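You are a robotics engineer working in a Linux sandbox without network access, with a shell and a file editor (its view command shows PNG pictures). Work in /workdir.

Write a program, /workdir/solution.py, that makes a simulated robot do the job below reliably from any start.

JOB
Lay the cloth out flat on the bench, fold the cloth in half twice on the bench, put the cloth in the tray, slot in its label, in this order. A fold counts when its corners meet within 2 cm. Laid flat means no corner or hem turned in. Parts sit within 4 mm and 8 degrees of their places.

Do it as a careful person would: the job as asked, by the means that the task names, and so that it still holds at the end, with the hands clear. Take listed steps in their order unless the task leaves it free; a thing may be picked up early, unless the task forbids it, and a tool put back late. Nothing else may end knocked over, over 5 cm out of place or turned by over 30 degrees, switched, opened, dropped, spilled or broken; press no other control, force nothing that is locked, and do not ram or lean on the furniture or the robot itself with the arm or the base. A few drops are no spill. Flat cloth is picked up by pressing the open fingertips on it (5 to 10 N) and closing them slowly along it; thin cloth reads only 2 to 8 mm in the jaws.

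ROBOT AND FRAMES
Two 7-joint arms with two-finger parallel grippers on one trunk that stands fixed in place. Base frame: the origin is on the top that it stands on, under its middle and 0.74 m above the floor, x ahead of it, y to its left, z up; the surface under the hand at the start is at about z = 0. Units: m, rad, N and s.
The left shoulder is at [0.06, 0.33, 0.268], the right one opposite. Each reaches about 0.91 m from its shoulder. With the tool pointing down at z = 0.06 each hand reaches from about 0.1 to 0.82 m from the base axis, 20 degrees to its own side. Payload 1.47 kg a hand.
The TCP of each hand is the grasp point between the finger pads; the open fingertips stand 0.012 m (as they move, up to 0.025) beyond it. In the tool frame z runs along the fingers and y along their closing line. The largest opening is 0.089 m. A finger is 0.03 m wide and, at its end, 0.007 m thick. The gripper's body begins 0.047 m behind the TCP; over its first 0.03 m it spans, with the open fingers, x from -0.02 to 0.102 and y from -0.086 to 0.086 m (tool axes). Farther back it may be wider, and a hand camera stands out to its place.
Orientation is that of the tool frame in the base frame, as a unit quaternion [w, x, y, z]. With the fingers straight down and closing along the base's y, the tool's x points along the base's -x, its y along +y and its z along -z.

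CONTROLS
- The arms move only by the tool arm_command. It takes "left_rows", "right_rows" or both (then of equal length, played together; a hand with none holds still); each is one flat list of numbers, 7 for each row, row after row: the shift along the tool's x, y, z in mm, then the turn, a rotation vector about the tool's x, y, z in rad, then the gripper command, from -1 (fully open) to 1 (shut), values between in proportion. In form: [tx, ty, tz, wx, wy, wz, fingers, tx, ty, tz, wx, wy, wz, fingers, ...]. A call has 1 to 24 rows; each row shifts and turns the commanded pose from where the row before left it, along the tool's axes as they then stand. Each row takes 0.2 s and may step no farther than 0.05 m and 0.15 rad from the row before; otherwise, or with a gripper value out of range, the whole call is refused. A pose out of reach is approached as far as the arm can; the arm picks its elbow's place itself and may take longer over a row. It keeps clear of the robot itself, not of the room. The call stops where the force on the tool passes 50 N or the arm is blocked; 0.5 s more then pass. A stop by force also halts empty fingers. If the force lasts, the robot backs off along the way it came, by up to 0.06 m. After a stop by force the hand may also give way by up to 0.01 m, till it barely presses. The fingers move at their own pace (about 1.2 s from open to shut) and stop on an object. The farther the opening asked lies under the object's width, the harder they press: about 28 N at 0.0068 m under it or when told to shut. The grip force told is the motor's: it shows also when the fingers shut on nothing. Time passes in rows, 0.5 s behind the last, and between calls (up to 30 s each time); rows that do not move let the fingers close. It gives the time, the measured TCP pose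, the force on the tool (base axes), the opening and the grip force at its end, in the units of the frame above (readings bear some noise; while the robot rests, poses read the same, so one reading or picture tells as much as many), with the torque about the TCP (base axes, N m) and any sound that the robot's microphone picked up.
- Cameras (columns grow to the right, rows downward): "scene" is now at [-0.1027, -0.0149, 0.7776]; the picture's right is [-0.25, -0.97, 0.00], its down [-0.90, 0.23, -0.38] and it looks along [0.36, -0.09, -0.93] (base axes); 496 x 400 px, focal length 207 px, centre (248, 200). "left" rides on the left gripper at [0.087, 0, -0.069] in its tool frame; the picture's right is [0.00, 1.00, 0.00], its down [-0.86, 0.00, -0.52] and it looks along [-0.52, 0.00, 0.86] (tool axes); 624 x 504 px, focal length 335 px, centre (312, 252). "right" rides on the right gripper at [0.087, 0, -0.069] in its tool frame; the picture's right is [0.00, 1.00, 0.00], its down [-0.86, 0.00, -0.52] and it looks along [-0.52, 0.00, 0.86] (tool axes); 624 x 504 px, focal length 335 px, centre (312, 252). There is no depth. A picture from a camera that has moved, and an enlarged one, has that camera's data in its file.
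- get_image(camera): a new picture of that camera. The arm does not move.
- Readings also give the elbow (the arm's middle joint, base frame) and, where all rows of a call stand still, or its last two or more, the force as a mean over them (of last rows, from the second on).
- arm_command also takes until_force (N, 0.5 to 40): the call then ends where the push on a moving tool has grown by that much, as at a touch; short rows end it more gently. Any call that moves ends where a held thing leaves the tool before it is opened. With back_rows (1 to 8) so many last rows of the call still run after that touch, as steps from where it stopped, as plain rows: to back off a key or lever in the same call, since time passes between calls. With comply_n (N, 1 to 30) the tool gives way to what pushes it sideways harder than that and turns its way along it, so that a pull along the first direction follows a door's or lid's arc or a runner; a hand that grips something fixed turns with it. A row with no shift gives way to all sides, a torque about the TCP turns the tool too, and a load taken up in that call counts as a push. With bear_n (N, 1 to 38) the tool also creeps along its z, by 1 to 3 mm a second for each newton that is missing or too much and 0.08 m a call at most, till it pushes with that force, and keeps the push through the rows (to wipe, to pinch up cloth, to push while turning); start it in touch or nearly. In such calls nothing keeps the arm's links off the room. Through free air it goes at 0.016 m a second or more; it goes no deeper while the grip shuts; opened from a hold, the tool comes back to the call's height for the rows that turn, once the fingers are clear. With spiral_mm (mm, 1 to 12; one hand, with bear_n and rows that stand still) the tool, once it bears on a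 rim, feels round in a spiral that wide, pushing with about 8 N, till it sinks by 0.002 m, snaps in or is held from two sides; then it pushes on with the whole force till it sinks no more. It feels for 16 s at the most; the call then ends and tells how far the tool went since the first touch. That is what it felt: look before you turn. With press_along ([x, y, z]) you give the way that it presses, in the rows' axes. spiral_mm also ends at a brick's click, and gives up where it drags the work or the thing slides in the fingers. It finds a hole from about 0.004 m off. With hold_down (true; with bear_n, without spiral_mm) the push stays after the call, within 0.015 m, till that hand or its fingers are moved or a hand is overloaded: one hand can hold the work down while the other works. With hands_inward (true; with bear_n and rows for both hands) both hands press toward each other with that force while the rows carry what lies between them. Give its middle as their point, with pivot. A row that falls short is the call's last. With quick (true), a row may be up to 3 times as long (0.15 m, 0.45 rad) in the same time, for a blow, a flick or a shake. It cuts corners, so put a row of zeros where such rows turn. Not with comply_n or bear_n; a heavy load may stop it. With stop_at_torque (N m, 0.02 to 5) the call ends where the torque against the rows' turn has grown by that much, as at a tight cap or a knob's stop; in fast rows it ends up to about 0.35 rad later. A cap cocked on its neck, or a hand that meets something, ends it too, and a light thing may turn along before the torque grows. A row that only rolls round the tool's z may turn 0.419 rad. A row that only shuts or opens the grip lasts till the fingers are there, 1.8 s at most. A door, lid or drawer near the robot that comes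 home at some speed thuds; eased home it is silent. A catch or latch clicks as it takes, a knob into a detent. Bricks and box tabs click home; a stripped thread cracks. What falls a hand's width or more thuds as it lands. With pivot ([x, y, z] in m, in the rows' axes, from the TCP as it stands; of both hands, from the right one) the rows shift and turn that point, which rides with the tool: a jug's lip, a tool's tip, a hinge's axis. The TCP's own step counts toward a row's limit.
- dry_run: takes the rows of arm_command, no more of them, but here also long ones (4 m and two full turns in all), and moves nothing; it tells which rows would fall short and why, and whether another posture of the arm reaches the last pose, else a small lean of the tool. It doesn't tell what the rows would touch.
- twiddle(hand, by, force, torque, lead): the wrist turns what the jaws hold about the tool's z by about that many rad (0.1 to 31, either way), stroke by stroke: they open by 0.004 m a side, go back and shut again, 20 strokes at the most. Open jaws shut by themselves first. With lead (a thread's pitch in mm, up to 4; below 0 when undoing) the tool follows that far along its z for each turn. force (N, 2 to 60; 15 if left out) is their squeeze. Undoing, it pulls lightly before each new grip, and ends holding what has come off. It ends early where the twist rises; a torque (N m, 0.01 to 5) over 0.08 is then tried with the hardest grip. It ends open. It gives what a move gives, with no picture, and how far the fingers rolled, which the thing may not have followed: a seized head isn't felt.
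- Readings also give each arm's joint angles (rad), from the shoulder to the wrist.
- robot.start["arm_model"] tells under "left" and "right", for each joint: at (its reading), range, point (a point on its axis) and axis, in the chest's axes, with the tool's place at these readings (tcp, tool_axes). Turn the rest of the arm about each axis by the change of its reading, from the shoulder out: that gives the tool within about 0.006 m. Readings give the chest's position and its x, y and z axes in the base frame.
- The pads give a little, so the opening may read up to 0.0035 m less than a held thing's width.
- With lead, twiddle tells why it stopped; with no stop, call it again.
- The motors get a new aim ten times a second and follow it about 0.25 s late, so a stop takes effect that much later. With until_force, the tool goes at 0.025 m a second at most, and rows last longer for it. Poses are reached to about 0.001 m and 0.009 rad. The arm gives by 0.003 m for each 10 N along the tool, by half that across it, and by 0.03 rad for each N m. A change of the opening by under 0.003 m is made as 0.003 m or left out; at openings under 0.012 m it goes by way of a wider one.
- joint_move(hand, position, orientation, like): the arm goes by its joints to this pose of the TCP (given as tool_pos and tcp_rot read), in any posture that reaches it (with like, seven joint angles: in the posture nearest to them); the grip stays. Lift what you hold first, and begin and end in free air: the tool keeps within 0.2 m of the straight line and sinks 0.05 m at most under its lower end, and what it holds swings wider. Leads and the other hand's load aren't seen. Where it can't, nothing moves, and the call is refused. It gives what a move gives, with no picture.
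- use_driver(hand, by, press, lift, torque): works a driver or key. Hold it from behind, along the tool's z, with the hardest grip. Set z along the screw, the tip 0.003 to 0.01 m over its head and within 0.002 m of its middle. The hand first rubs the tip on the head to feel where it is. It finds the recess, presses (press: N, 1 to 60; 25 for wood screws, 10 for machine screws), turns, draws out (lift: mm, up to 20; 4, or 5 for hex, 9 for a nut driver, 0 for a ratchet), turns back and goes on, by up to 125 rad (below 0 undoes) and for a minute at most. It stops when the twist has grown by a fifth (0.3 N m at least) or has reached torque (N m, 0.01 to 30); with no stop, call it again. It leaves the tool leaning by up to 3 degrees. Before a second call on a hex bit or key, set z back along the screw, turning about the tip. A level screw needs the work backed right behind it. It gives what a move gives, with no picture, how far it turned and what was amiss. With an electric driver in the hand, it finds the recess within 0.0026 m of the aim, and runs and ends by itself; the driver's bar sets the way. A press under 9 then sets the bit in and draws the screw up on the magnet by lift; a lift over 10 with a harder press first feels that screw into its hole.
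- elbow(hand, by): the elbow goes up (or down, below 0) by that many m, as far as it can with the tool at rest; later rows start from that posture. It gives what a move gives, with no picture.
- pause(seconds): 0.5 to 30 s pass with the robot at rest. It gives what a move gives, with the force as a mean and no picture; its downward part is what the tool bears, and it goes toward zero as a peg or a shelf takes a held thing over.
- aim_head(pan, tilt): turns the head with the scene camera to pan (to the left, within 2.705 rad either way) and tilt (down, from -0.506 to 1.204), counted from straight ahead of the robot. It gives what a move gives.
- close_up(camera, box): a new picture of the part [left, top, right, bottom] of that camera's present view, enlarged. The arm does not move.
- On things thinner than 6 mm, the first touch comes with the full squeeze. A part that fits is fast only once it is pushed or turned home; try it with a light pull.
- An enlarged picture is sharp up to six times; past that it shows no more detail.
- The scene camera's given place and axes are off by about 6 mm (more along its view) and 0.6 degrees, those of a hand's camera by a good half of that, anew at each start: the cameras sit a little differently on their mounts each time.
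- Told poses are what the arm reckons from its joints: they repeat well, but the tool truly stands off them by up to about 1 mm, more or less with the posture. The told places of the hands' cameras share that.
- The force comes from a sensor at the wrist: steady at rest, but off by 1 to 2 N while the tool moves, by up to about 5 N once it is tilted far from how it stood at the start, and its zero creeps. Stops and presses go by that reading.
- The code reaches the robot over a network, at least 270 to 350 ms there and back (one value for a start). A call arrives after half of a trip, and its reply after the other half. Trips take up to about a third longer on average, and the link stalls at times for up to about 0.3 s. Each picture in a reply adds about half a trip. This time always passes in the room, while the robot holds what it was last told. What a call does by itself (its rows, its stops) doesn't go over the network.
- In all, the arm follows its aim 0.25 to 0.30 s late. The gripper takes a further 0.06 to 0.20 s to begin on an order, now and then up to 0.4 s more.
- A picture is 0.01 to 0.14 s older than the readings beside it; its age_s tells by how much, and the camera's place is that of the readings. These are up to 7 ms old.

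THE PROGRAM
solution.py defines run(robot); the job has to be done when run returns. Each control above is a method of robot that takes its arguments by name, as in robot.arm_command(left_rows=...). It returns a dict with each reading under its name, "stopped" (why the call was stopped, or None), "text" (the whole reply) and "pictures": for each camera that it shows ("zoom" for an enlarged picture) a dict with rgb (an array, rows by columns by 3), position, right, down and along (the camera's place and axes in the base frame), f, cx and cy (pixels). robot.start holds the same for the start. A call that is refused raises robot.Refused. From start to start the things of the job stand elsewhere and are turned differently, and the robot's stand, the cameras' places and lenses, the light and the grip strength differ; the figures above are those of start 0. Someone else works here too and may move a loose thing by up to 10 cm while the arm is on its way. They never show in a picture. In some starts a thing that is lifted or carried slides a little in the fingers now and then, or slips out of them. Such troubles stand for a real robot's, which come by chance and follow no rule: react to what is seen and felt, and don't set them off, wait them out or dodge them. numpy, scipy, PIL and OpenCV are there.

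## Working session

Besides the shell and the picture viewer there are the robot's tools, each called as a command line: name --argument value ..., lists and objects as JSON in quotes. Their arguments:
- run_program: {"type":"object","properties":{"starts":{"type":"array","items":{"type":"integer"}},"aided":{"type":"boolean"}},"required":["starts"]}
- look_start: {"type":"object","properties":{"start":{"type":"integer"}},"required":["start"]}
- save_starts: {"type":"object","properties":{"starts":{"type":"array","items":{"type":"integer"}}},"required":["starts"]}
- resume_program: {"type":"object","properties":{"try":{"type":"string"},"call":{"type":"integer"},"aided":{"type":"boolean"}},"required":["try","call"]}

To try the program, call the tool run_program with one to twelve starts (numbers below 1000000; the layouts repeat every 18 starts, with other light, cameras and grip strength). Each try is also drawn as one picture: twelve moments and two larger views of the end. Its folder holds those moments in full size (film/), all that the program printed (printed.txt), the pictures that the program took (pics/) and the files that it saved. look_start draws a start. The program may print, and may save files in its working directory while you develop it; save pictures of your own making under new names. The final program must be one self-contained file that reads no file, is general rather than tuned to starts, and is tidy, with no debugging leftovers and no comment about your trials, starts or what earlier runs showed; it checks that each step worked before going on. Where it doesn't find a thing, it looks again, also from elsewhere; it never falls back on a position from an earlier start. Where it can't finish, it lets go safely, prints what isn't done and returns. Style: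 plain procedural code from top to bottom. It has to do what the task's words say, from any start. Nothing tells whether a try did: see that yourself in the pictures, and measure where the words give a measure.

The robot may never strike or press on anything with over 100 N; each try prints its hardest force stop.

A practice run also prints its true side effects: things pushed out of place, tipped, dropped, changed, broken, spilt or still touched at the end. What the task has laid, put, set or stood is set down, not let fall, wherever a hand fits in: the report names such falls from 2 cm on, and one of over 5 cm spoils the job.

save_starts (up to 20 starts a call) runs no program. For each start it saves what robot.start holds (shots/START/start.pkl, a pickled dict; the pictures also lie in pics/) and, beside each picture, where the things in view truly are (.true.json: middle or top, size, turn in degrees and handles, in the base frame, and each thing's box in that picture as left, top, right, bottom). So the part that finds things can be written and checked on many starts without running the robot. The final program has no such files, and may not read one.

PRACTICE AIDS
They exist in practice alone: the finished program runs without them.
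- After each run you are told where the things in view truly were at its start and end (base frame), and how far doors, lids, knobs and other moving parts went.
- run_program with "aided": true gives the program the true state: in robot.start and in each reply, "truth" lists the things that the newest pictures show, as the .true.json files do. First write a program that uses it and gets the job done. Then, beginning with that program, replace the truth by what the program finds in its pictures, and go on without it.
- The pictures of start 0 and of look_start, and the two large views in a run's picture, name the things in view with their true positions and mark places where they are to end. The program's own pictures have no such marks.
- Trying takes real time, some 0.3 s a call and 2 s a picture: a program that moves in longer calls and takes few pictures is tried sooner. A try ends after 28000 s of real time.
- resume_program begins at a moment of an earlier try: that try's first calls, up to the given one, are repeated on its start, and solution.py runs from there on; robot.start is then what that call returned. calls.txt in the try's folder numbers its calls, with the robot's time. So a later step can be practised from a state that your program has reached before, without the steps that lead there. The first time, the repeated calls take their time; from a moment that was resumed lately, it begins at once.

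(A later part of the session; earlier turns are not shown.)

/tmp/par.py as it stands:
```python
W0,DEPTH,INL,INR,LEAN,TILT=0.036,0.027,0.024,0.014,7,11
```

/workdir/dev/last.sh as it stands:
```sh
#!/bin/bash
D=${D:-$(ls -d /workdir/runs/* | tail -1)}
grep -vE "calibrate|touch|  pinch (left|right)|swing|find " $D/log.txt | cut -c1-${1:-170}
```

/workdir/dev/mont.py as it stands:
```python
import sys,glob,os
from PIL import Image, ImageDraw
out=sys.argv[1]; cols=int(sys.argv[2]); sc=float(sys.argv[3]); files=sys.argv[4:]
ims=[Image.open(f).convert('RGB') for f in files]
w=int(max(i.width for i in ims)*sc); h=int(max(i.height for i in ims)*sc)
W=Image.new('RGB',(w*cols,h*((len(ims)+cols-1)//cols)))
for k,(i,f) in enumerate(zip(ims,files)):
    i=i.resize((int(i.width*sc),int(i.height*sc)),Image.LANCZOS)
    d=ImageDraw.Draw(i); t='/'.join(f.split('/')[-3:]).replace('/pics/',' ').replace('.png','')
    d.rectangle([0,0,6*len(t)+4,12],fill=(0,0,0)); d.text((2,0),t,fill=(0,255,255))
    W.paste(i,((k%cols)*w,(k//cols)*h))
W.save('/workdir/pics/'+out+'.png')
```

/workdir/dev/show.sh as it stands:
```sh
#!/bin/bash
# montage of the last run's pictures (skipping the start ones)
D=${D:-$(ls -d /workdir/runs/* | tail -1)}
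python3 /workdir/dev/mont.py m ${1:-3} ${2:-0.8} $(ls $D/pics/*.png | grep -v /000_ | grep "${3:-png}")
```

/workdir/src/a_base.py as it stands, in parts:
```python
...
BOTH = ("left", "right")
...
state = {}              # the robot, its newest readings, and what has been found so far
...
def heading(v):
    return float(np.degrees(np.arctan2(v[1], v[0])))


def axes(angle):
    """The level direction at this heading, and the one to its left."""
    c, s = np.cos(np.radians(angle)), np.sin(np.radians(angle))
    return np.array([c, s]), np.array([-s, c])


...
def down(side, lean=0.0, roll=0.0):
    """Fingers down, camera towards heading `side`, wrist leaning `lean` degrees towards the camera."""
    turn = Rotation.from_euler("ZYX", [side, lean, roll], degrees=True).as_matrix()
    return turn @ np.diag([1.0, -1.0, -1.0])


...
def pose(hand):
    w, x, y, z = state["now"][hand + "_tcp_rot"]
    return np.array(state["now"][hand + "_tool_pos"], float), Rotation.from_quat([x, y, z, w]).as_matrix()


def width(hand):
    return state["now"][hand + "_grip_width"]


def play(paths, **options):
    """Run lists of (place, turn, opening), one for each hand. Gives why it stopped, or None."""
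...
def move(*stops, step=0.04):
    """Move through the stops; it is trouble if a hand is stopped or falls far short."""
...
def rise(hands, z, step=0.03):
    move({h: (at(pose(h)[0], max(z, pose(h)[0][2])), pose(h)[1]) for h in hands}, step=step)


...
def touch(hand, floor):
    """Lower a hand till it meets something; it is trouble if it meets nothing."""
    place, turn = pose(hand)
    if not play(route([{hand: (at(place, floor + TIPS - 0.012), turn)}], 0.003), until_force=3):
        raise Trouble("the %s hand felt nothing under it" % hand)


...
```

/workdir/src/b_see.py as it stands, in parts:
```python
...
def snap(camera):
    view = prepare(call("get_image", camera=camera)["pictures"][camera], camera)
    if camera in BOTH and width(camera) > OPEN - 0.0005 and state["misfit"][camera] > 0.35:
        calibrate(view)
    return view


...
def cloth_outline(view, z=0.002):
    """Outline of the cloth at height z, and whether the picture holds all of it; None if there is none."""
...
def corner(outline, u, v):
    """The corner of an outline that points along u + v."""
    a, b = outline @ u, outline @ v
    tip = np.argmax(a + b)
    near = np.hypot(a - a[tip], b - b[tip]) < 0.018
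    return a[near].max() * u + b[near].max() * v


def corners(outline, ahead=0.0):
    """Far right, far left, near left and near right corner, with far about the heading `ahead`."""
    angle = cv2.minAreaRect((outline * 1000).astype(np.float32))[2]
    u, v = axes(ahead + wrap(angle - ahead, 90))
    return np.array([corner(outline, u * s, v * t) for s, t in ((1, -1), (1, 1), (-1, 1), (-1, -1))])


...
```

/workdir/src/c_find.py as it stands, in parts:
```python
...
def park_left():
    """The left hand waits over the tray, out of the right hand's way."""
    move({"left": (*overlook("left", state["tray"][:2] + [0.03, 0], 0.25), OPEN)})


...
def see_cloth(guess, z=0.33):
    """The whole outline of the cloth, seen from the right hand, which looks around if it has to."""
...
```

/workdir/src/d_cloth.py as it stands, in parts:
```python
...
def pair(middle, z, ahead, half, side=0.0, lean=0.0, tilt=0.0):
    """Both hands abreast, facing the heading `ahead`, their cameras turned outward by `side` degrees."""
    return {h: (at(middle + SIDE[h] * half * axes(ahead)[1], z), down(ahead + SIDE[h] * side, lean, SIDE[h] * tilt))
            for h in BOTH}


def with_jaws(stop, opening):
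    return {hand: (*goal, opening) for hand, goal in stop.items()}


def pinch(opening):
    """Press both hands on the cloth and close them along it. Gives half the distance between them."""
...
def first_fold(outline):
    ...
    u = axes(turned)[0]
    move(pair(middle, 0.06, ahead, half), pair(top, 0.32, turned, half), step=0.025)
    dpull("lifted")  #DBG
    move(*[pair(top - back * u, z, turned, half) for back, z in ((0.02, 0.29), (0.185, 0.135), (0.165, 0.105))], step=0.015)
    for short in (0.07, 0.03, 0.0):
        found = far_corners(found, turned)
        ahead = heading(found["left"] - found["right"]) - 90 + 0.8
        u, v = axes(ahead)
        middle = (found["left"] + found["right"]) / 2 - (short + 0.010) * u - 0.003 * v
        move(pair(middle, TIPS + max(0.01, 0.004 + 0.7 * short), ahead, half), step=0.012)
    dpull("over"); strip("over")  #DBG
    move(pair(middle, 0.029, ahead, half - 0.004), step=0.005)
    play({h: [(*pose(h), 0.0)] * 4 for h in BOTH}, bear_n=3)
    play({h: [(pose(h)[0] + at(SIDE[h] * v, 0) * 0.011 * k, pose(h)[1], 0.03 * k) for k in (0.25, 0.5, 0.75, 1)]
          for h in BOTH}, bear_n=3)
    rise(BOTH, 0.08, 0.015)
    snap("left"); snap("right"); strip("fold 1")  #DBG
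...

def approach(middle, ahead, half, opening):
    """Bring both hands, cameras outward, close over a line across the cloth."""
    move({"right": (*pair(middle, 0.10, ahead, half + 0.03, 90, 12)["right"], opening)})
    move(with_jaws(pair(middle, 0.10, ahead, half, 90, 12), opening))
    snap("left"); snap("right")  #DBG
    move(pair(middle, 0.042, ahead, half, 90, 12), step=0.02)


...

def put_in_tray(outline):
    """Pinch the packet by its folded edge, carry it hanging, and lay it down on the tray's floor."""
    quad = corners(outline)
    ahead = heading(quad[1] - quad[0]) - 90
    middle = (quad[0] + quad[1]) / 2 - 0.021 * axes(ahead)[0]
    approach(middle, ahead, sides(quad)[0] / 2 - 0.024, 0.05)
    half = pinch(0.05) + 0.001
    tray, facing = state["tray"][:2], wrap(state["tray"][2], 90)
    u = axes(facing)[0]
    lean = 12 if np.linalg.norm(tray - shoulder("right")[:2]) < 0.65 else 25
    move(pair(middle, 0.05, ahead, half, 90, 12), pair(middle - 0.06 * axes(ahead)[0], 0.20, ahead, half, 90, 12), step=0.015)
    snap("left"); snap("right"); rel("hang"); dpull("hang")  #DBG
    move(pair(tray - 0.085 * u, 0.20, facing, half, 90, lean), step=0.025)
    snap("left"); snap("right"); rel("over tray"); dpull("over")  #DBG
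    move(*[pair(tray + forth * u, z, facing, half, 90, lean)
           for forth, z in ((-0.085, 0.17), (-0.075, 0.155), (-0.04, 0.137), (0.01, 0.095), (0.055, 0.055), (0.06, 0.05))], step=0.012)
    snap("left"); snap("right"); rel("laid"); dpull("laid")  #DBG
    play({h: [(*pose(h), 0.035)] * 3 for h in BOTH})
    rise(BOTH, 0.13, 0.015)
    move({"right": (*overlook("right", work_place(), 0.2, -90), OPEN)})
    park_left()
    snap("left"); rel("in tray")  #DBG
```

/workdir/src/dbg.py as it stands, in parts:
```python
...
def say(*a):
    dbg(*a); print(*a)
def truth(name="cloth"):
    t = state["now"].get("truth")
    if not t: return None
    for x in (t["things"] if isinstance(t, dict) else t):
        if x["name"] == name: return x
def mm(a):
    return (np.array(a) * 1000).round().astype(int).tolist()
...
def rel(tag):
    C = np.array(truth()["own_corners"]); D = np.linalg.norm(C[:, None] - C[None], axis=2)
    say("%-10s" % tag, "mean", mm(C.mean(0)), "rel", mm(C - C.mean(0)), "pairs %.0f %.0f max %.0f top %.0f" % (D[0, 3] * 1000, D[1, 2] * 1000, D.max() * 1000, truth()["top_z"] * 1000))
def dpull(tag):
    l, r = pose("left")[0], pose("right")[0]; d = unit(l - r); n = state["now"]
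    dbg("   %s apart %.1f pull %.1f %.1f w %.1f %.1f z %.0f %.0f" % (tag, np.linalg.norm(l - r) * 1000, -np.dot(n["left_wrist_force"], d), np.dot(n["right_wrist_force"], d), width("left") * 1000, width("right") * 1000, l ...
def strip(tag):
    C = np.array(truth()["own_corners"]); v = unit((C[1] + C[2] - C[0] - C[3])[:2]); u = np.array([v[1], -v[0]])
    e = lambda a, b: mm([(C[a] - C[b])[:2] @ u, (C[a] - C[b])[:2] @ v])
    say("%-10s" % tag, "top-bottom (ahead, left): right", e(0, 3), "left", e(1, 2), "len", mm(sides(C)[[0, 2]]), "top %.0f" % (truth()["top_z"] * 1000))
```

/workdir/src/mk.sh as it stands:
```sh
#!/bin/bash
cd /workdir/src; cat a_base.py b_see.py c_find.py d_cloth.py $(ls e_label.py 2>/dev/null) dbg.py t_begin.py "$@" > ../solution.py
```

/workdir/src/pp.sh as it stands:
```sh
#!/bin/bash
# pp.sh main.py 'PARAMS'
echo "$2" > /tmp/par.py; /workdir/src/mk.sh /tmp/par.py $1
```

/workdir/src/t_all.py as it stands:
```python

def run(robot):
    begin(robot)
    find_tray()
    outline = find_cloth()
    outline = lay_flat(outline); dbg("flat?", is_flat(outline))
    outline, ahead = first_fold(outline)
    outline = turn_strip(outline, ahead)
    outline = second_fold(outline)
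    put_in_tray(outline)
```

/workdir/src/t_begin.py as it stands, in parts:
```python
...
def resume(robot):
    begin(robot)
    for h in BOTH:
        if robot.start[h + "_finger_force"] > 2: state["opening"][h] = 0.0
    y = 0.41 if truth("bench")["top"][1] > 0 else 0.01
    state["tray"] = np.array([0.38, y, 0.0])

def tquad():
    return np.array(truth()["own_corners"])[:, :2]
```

View /workdir/pics/m.png

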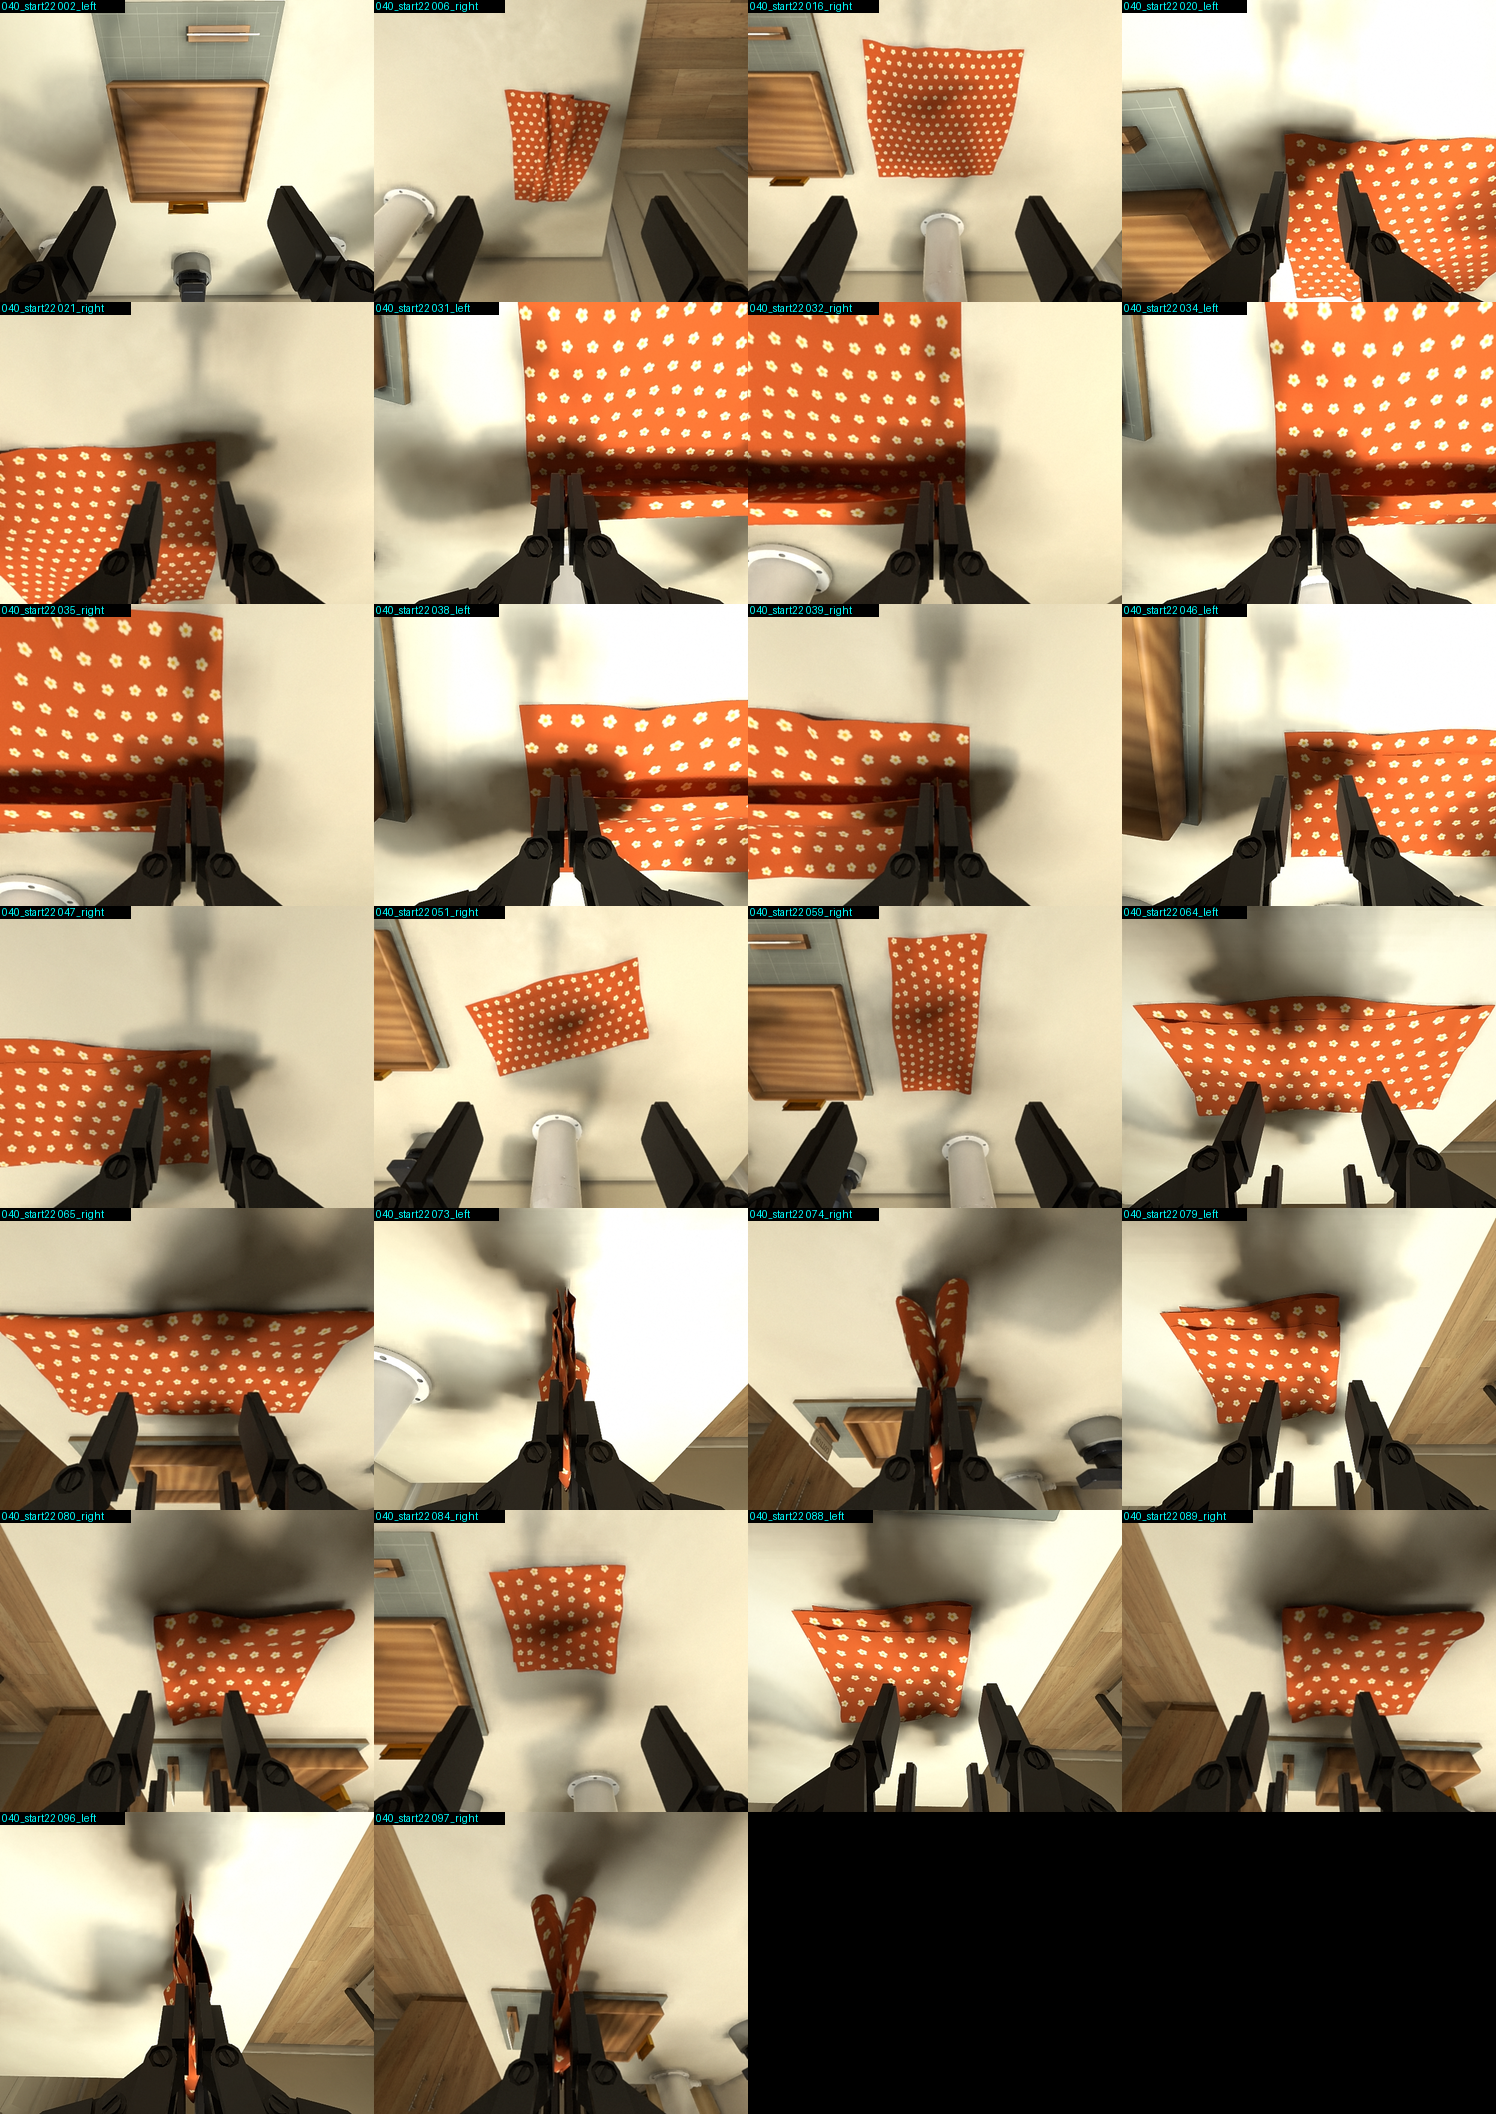

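```bash
cd /workdir/src; python3 - <<'E'
s=open('d_cloth.py').read()
s=s.replace("(short + 0.010) * u","(short + 0.005) * u")
a=s.index("def approach("); b=s.index("def put_in_tray(")
s=s[:a]+'''def approach(middle, ahead, half):
    """Bring both hands, cameras outward, over a line across the cloth. Gives the outline that each one sees."""
    move({"right": (*pair(middle, 0.115, ahead, half + 0.03, 90, 12)["right"], 0.06)})
    move(with_jaws(pair(middle, 0.115, ahead, half, 90, 12), 0.06))
    return cloth_outline(snap("left"), 0.003)[0], cloth_outline(snap("right"), 0.005)[0]


def reach(outline, origin, way, beside=0.015):
    """How far an outline extends along a ray."""
    local = outline - origin
    return (local[np.abs(local @ [way[1], -way[0]]) < beside] @ way).max()


def second_fold(outline):
    """Lift the strip by its middle, so that its ends hang together, and lay it down."""
    strip("turned")  #DBG
    quad = corners(outline)
    ahead = heading(quad[1] - quad[2])
    u, v = axes(ahead)
    left, right = approach(quad.mean(0), ahead, 0.055)
    far, near = corner(left, u, v), corner(left, -u, v)
    C = tquad(); say("corner err", mm(far - (C[0] + C[3]) / 2), mm(near - (C[1] + C[2]) / 2), "overlook", mm(quad[1] - (C[0] + C[3]) / 2), mm(quad[2] - (C[1] + C[2]) / 2))  #DBG
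    ahead = heading(far - near)
    u, v = axes(ahead)
    origin = (far + near) / 2 - 0.005 * u
    ends = reach(left, origin, v) - 0.024, 0.010 - reach(right, origin, -v)
    say("ends", mm(ends))  #DBG
    middle = origin + np.mean(ends) * v
    move(pair(middle, 0.07, ahead, np.ptp(ends) / 2, 90, 12), pair(middle, 0.042, ahead, np.ptp(ends) / 2, 90, 12), step=0.02)
    half = pinch(0.06) + 0.001
    dpull("pinched")  #DBG
    top = middle - 0.07 * u
    move(pair(middle, 0.05, ahead, half, 90, 12), pair(middle, 0.16, ahead, half, 90, 12), pair(top, 0.17, ahead, half, 90, 12), step=0.015)
    snap("left"); rel("hang"); dpull("hang")  #DBG
    move(*[pair(top + forth * u, z, ahead, half, 90, 12)
           for forth, z in ((0.02, 0.15), (0.07, 0.13), (0.13, 0.085), (0.18, 0.04), (0.19, 0.035))], step=0.012)
    play({h: [(*pose(h), 0.04)] * 3 for h in BOTH})
    rise(BOTH, 0.10, 0.015)
    snap("left"); rel("fold 2")  #DBG
    park_left()
    return see_cloth(middle + 0.06 * u, 0.2)


'''+s[b:]
open('d_cloth.py','w').write(s)
s=open('t_all.py').read().replace("    put_in_tray(outline)\n","")
open('t_two.py','w').write(s)
E
./mk.sh t_two.py
```

```text
(no output)
```

run_program --starts '[22,21,1,7]' --aided true

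```text
start 22: the program ran to its end; ended at 146 s after 63 calls; force stops 0; side effects: none; picture: runs/046_start22/film.png
truly, at the start (base frame, m): cloth middle [0.213, -0.71, 0.006], its own corners [[0.334, -0.832, 0.003], [0.365, -0.625, 0.005], [0.075, -0.61, 0.001], [0.068, -0.747, 0.001]], 59% lying open; bench top [0.225, -0.22, 0.0], turned 90.0 degrees; tray top [0.38, 0.01, 0.014], turned 90.0 degrees; label card middle [0.55, -0.03, 0.035], turned 90.0 degrees; tray middle [0.38, 0.01, 0.037], turned 90.0 degrees; fabric project board middle [0.42, 0.01, 0.012], turned 90.0 degrees
truly, at the end (base frame, m): cloth middle [0.472, -0.257, 0.004], its own corners [[0.408, -0.173, 0.001], [0.402, -0.2, 0.004], [0.399, -0.19, 0.004], [0.408, -0.183, 0.002]], 27% lying open; bench top [0.225, -0.22, 0.0], turned 90.0 degrees; tray top [0.38, 0.01, 0.014], turned 90.0 degrees; label card middle [0.55, -0.03, 0.035], turned 90.0 degrees; tray middle [0.38, 0.01, 0.037], turned 90.0 degrees; fabric project board middle [0.42, 0.01, 0.012], turned 90.0 degrees
over       top-bottom (ahead, left): right [9, 13] left [-9, -21] len [249, 284] top 21
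fold 1     top-bottom (ahead, left): right [9, -7] left [-7, 0] len [292, 285] top 14
turned     top-bottom (ahead, left): right [8, -7] left [-7, -1] len [294, 288] top 14
corner err [4, 5] [3, 3] overlook [2, 3] [4, 2]
ends [-20, -135]
hang       mean [334, -188, 14] rel [[1, 15, 0], [-1, -16, 1], [-2, -6, -5], [1, 8, 3]] pairs 7 13 max 31 top 163
fold 2     mean [404, -186, 3] rel [[4, 14, -2], [-2, -14, 1], [-5, -4, 1], [4, 4, -1]] pairs 10 10 max 28 top 19

start 21: the program ran to its end; ended at 139 s after 64 calls; force stops 0; side effects: none; picture: runs/046_start21/film.png
truly, at the start (base frame, m): cloth middle [0.294, -0.287, 0.006], its own corners [[0.414, -0.409, 0.003], [0.447, -0.204, 0.005], [0.157, -0.186, 0.001], [0.149, -0.324, 0.001]], 60% lying open; bench top [0.225, 0.18, 0.0], turned 90.0 degrees; tray top [0.38, 0.41, 0.014], turned 90.0 degrees; label card middle [0.55, 0.37, 0.035], turned 90.0 degrees; tray middle [0.38, 0.41, 0.037], turned 90.0 degrees; fabric project board middle [0.42, 0.41, 0.012], turned 90.0 degrees
truly, at the end (base frame, m): cloth middle [0.48, 0.062, 0.005], its own corners [[0.414, 0.14, 0.001], [0.41, 0.117, 0.004], [0.415, 0.138, 0.004], [0.408, 0.133, 0.001]], 26% lying open; bench top [0.225, 0.18, 0.0], turned 90.0 degrees; tray top [0.38, 0.41, 0.014], turned 90.0 degrees; label card middle [0.55, 0.37, 0.035], turned 90.0 degrees; tray middle [0.38, 0.41, 0.037], turned 90.0 degrees; fabric project board middle [0.42, 0.41, 0.012], turned 90.0 degrees
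over       top-bottom (ahead, left): right [5, 15] left [-12, -21] len [245, 281] top 22
fold 1     top-bottom (ahead, left): right [5, -3] left [-11, -6] len [287, 290] top 13
turned     top-bottom (ahead, left): right [5, -2] left [-11, -6] len [287, 291] top 13
corner err [0, 2] [-1, 6] overlook [-1, 2] [-1, 5]
ends [-21, -140]
hang       mean [322, 138, 27] rel [[10, 7, -4], [-12, -16, 4], [-8, 6, 7], [10, 3, -5]] pairs 4 23 max 33 top 165
fold 2     mean [412, 132, 3] rel [[2, 8, -2], [-2, -15, 1], [3, 6, 1], [-4, 1, -2]] pairs 9 22 max 24 top 22

start 1: the program ran to its end; ended at 147 s after 63 calls; force stops 0; side effects: none; picture: runs/046_start1/film.png
truly, at the start (base frame, m): cloth middle [0.209, -0.663, 0.006], its own corners [[0.367, -0.728, 0.003], [0.317, -0.526, 0.005], [0.043, -0.624, 0.001], [0.091, -0.754, 0.001]], 60% lying open; bench top [0.225, -0.22, 0.0], turned 90.0 degrees; tray top [0.38, 0.01, 0.014], turned 90.0 degrees; label card middle [0.55, -0.03, 0.035], turned 90.0 degrees; tray middle [0.38, 0.01, 0.037], turned 90.0 degrees; fabric project board middle [0.42, 0.01, 0.012], turned 90.0 degrees
truly, at the end (base frame, m): cloth middle [0.47, -0.249, 0.004], its own corners [[0.411, -0.163, 0.001], [0.402, -0.187, 0.004], [0.399, -0.177, 0.003], [0.41, -0.174, 0.002]], 27% lying open; bench top [0.225, -0.22, 0.0], turned 90.0 degrees; tray top [0.38, 0.01, 0.014], turned 90.0 degrees; label card middle [0.55, -0.03, 0.035], turned 90.0 degrees; tray middle [0.38, 0.01, 0.037], turned 90.0 degrees; fabric project board middle [0.42, 0.01, 0.012], turned 90.0 degrees
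over       top-bottom (ahead, left): right [4, 19] left [-9, -22] len [239, 280] top 22
fold 1     top-bottom (ahead, left): right [12, -8] left [-7, -2] len [290, 284] top 14
turned     top-bottom (ahead, left): right [11, -9] left [-6, -1] len [293, 285] top 14
corner err [3, 5] [2, 3] overlook [2, 5] [-1, 2]
ends [-20, -134]
hang       mean [332, -186, 16] rel [[2, 11, 2], [-2, -12, 1], [-3, -2, -6], [3, 2, 3]] pairs 9 12 max 23 top 165
fold 2     mean [406, -175, 2] rel [[6, 12, -2], [-3, -12, 2], [-6, -2, 0], [5, 1, 0]] pairs 11 10 max 26 top 20

start 7: the program ran to its end; ended at 143 s after 63 calls; force stops 0; side effects: none; picture: runs/046_start7/film.png
truly, at the start (base frame, m): cloth middle [0.292, -0.7, 0.006], its own corners [[0.433, -0.796, 0.003], [0.425, -0.588, 0.005], [0.137, -0.628, 0.001], [0.157, -0.765, 0.001]], 59% lying open; bench top [0.225, -0.22, 0.0], turned 90.0 degrees; tray top [0.38, 0.01, 0.014], turned 90.0 degrees; label card middle [0.55, -0.03, 0.035], turned 90.0 degrees; tray middle [0.38, 0.01, 0.037], turned 90.0 degrees; fabric project board middle [0.42, 0.01, 0.012], turned 90.0 degrees
truly, at the end (base frame, m): cloth middle [0.461, -0.261, 0.006], its own corners [[0.391, -0.19, 0.001], [0.397, -0.195, 0.003], [0.363, -0.233, 0.004], [0.377, -0.21, 0.001]], 27% lying open; bench top [0.225, -0.22, 0.0], turned 90.0 degrees; tray top [0.38, 0.01, 0.014], turned 90.0 degrees; label card middle [0.55, -0.03, 0.035], turned 90.0 degrees; tray middle [0.38, 0.01, 0.037], turned 90.0 degrees; fabric project board middle [0.42, 0.01, 0.012], turned 90.0 degrees
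over       top-bottom (ahead, left): right [6, 13] left [-9, -21] len [247, 280] top 23
fold 1     top-bottom (ahead, left): right [7, -9] left [-6, -1] len [292, 284] top 14
turned     top-bottom (ahead, left): right [8, -8] left [-5, -1] len [294, 287] top 14
corner err [1, 3] [1, 2] overlook [2, 2] [1, 1]
ends [-19, -133]
hang       mean [340, -202, 9] rel [[8, 13, 1], [-24, 6, 13], [3, -18, -8], [12, -2, -6]] pairs 17 41 max 41 top 168
fold 2     mean [382, -207, 2] rel [[9, 17, -1], [15, 12, 1], [-19, -26, 2], [-5, -3, -1]] pairs 24 51 max 51 top 25
```

```bash
cd /workdir; for s in 7 22 21; do echo == $s; D=runs/046_start$s dev/last.sh | tail -12; done; python3 dev/mont.py m 4 0.7 $(for s in 7 22 21; do ls runs/046_start$s/pics/*.png | tail -5 | head -4; done)
```

```text
== 7
[74] over       top-bottom (ahead, left): right [6, 13] left [-9, -21] len [247, 280] top 23
[80] fold 1     top-bottom (ahead, left): right [7, -9] left [-6, -1] len [292, 284] top 14
[85] seen [[449, -465], [382, -182], [234, -210], [306, -506]] [291, 150, 305, 149] 0.0417
[101] seen [[556, -329], [558, -183], [267, -177], [253, -324]] [145, 291, 148, 303] 0.0413
[101] turned     top-bottom (ahead, left): right [8, -8] left [-5, -1] len [294, 287] top 14
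[109] corner err [1, 3] [1, 2] overlook [2, 2] [1, 1]
[109] ends [-19, -133]
[121]    pinched apart 112.1 pull 0.4 -0.2 w 9.7 2.7 z 29 28
[125] hang       mean [340, -202, 9] rel [[8, 13, 1], [-24, 6, 13], [3, -18, -8], [12, -2, -6]] pairs 17 41 max 41 top 168
[125]    hang apart 114.9 pull 0.6 0.0 w 9.7 2.7 z 164 167
[135] fold 2     mean [382, -207, 2] rel [[9, 17, -1], [15, 12, 1], [-19, -26, 2], [-5, -3, -1]] pairs 24 51 max 51 top 25
[142] seen [[536, -325], [530, -187], [362, -230], [388, -348]] [137, 173, 122, 150] 0.0219
== 22
[69] over       top-bottom (ahead, left): right [9, 13] left [-9, -21] len [249, 284] top 21
[75] fold 1     top-bottom (ahead, left): right [9, -7] left [-7, 0] len [292, 285] top 14
[81] seen [[451, -462], [382, -180], [236, -209], [310, -504]] [289, 149, 304, 147] 0.0411
[97] seen [[557, -327], [556, -182], [267, -180], [257, -327]] [145, 289, 147, 300] 0.0407
[97] turned     top-bottom (ahead, left): right [8, -7] left [-7, -1] len [294, 288] top 14
[105] corner err [4, 5] [3, 3] overlook [2, 3] [4, 2]
[105] ends [-20, -135]
[124]    pinched apart 112.9 pull -1.0 0.7 w 4.5 2.8 z 29 28
[128] hang       mean [334, -188, 14] rel [[1, 15, 0], [-1, -16, 1], [-2, -6, -5], [1, 8, 3]] pairs 7 13 max 31 top 163
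[128]    hang apart 116.4 pull 0.7 1.2 w 3.9 2.8 z 164 166
[138] fold 2     mean [404, -186, 3] rel [[4, 14, -2], [-2, -14, 1], [-5, -4, 1], [4, 4, -1]] pairs 10 10 max 28 top 19
[145] seen [[539, -332], [545, -178], [403, -175], [398, -339]] [154, 143, 164, 141] 0.0214
== 21
[64] over       top-bottom (ahead, left): right [5, 15] left [-12, -21] len [245, 281] top 22
[70] fold 1     top-bottom (ahead, left): right [5, -3] left [-11, -6] len [287, 290] top 13
[76] seen [[409, -126], [427, 164], [275, 175], [262, -129]] [291, 152, 305, 146] 0.0421
[92] seen [[558, -12], [552, 133], [263, 136], [255, -13]] [145, 289, 149, 303] 0.0415
[92] turned     top-bottom (ahead, left): right [5, -2] left [-11, -6] len [287, 291] top 13
[100] corner err [0, 2] [-1, 6] overlook [-1, 2] [-1, 5]
[100] ends [-21, -140]
[117]    pinched apart 118.0 pull 1.4 -0.4 w 2.9 3.2 z 28 28
[121] hang       mean [322, 138, 27] rel [[10, 7, -4], [-12, -16, 4], [-8, 6, 7], [10, 3, -5]] pairs 4 23 max 33 top 165
[121]    hang apart 121.6 pull 1.0 0.8 w 2.9 3.2 z 167 166
[131] fold 2     mean [412, 132, 3] rel [[2, 8, -2], [-2, -15, 1], [3, 6, 1], [-4, 1, -2]] pairs 9 22 max 24 top 22
[139] seen [[551, -15], [545, 141], [410, 138], [406, -21]] [157, 136, 159, 146] 0.0209
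```

View /workdir/pics/m.png

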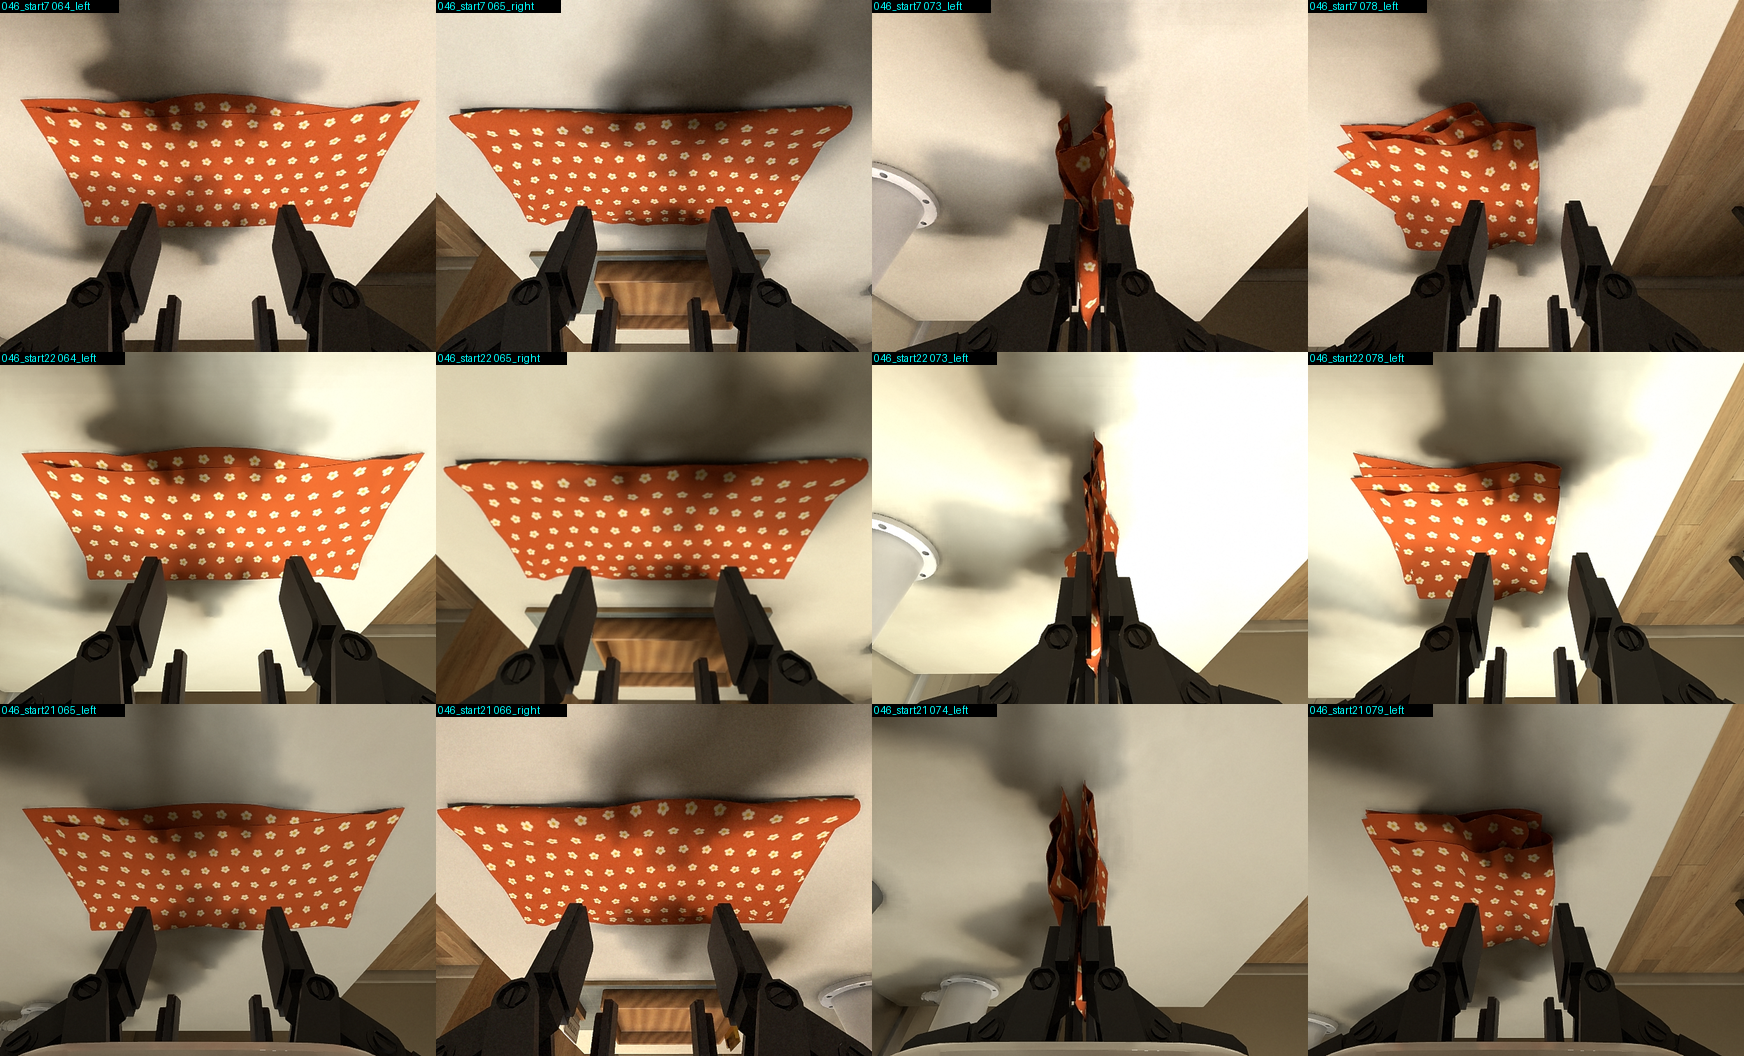

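```bash
cd /workdir; sed -n 44,64p runs/046_start22/calls.txt | cut -c1-150; python3 -c "import mujoco" ; cat > src/t_p.py <<'E'

def run(robot):
    resume(robot)
    P = dict(SHIFT=0.005, INL=0.018, INR=0.010, W0=0.06, ROWS=6, FORCE=7, LEAN=12, PICS=0); P.update(PAR)
    snap("right")
    C = tquad()
    far, near = (C[0] + C[3]) / 2, (C[1] + C[2]) / 2
    ahead = heading(far - near)
    u, v = axes(ahead)
    left, right = approach((far + near) / 2 - 0.072 * v, ahead, 0.06)
    origin = (far + near) / 2 - P["SHIFT"] * u
    ends = reach(left, origin, v) - P["INL"], P["INR"] - reach(right, origin, -v)
    middle = origin + np.mean(ends) * v; L = P["LEAN"]; W0 = P["W0"]
    move(with_jaws(pair(middle, 0.07, ahead, np.ptp(ends) / 2, 90, L), W0), pair(middle, 0.042, ahead, np.ptp(ends) / 2, 90, L), step=0.02)
    for hand in BOTH:
        touch(hand, 0.0)
    steps = [W0] + list(np.linspace(W0, 0.012, P["ROWS"])) + [0.0] * 3
    play({h: [(*pose(h), W0)] * 3 for h in BOTH}, bear_n=P["FORCE"])
    say("torque", [np.round(np.dot(state["now"][h + "_moment"][:2], v), 3) for h in BOTH], "F", [np.round(state["now"][h + "_wrist_force"], 1).tolist() for h in BOTH])
    if P["PICS"]: snap("left"); snap("right")
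    play({h: [(*pose(h), w) for w in steps] for h in BOTH}, bear_n=P["FORCE"])
    half = np.linalg.norm((pose("left")[0] - pose("right")[0])[:2]) / 2 + 0.001
    snap("left")
    if P["PICS"]: snap("right")
    D = tquad() - C
    say("moved", mm(D @ u), mm(D @ v), "tcp", [mm((pose(h)[0][:2] - origin) @ u) for h in BOTH], "w", [mm(width(h)) for h in BOTH], "half", mm(half))
    move(pair(middle, 0.05, ahead, half, 90, L), pair(middle, 0.185, ahead, half, 90, L), step=0.015)
    snap("left"); C = np.array(truth()["own_corners"]); d = (C[0] + C[3] - C[1] - C[2]) / 2
    if P["PICS"]: snap("right")
    say("hang far-near: lateral", mm(d[:2] @ v), "z", mm(d[2]), "w", [mm(width(h)) for h in BOTH]); rel("hang")
E
src/pp.sh t_p.py 'PAR=dict(PICS=1)'
```

```text
44 93.5 s arm_command
45 97.1 s arm_command
46 97.5 s get_image
47 101.2 s arm_command
48 104.9 s arm_command
49 105.2 s get_image
50 105.7 s get_image
51 107.8 s arm_command
52 110.3 s arm_command
53 112.8 s arm_command
54 124.2 s arm_command
55 128.1 s arm_command
56 128.5 s get_image
57 134.0 s arm_command
58 136.0 s arm_command
59 137.9 s arm_command
60 138.2 s get_image
61 141.9 s arm_command
62 145.4 s arm_command
63 145.8 s get_image
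```

resume_program --try "046_start22" --call 46 --aided true

```text
start 22: the program ran to its end; ended at 131 s after 17 calls; force stops 0; side effects: cover cotton is still touched; picture: runs/047_start22/film.png
truly, at the start (base frame, m): cloth middle [0.213, -0.71, 0.006], its own corners [[0.334, -0.832, 0.003], [0.365, -0.625, 0.005], [0.075, -0.61, 0.001], [0.068, -0.747, 0.001]], 59% lying open; bench top [0.225, -0.22, 0.0], turned 90.0 degrees; tray top [0.38, 0.01, 0.014], turned 90.0 degrees; label card middle [0.55, -0.03, 0.035], turned 90.0 degrees; tray middle [0.38, 0.01, 0.037], turned 90.0 degrees; fabric project board middle [0.42, 0.01, 0.012], turned 90.0 degrees
truly, at the end (base frame, m): cloth middle [0.403, -0.254, 0.097], its own corners [[0.407, -0.185, 0.019], [0.4, -0.201, 0.031], [0.4, -0.184, 0.028], [0.406, -0.186, 0.019]], 8% lying open; bench top [0.225, -0.22, 0.0], turned 90.0 degrees; tray top [0.38, 0.01, 0.014], turned 90.0 degrees; label card middle [0.55, -0.03, 0.035], turned 90.0 degrees; tray middle [0.38, 0.01, 0.037], turned 90.0 degrees; fabric project board middle [0.42, 0.01, 0.012], turned 90.0 degrees
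torque [np.float64(-0.129), np.float64(0.198)] F [[-0.5, 0.7, 6.6], [-0.2, -0.6, 6.8]]
moved [-20, 22, 23, -19] [-6, -15, -6, -5] tcp [2, 2] w [10, 3] half 62
hang far-near: lateral 7 z -10 w [9, 3]
hang       mean [401, -189, 24] rel [[6, 4, -5], [-6, -12, 7], [-7, 5, 4], [5, 3, -5]] pairs 1 17 max 23 top 175
```

```bash
cd /workdir; dev/show.sh 4 0.75
```

```text
(no output)
```

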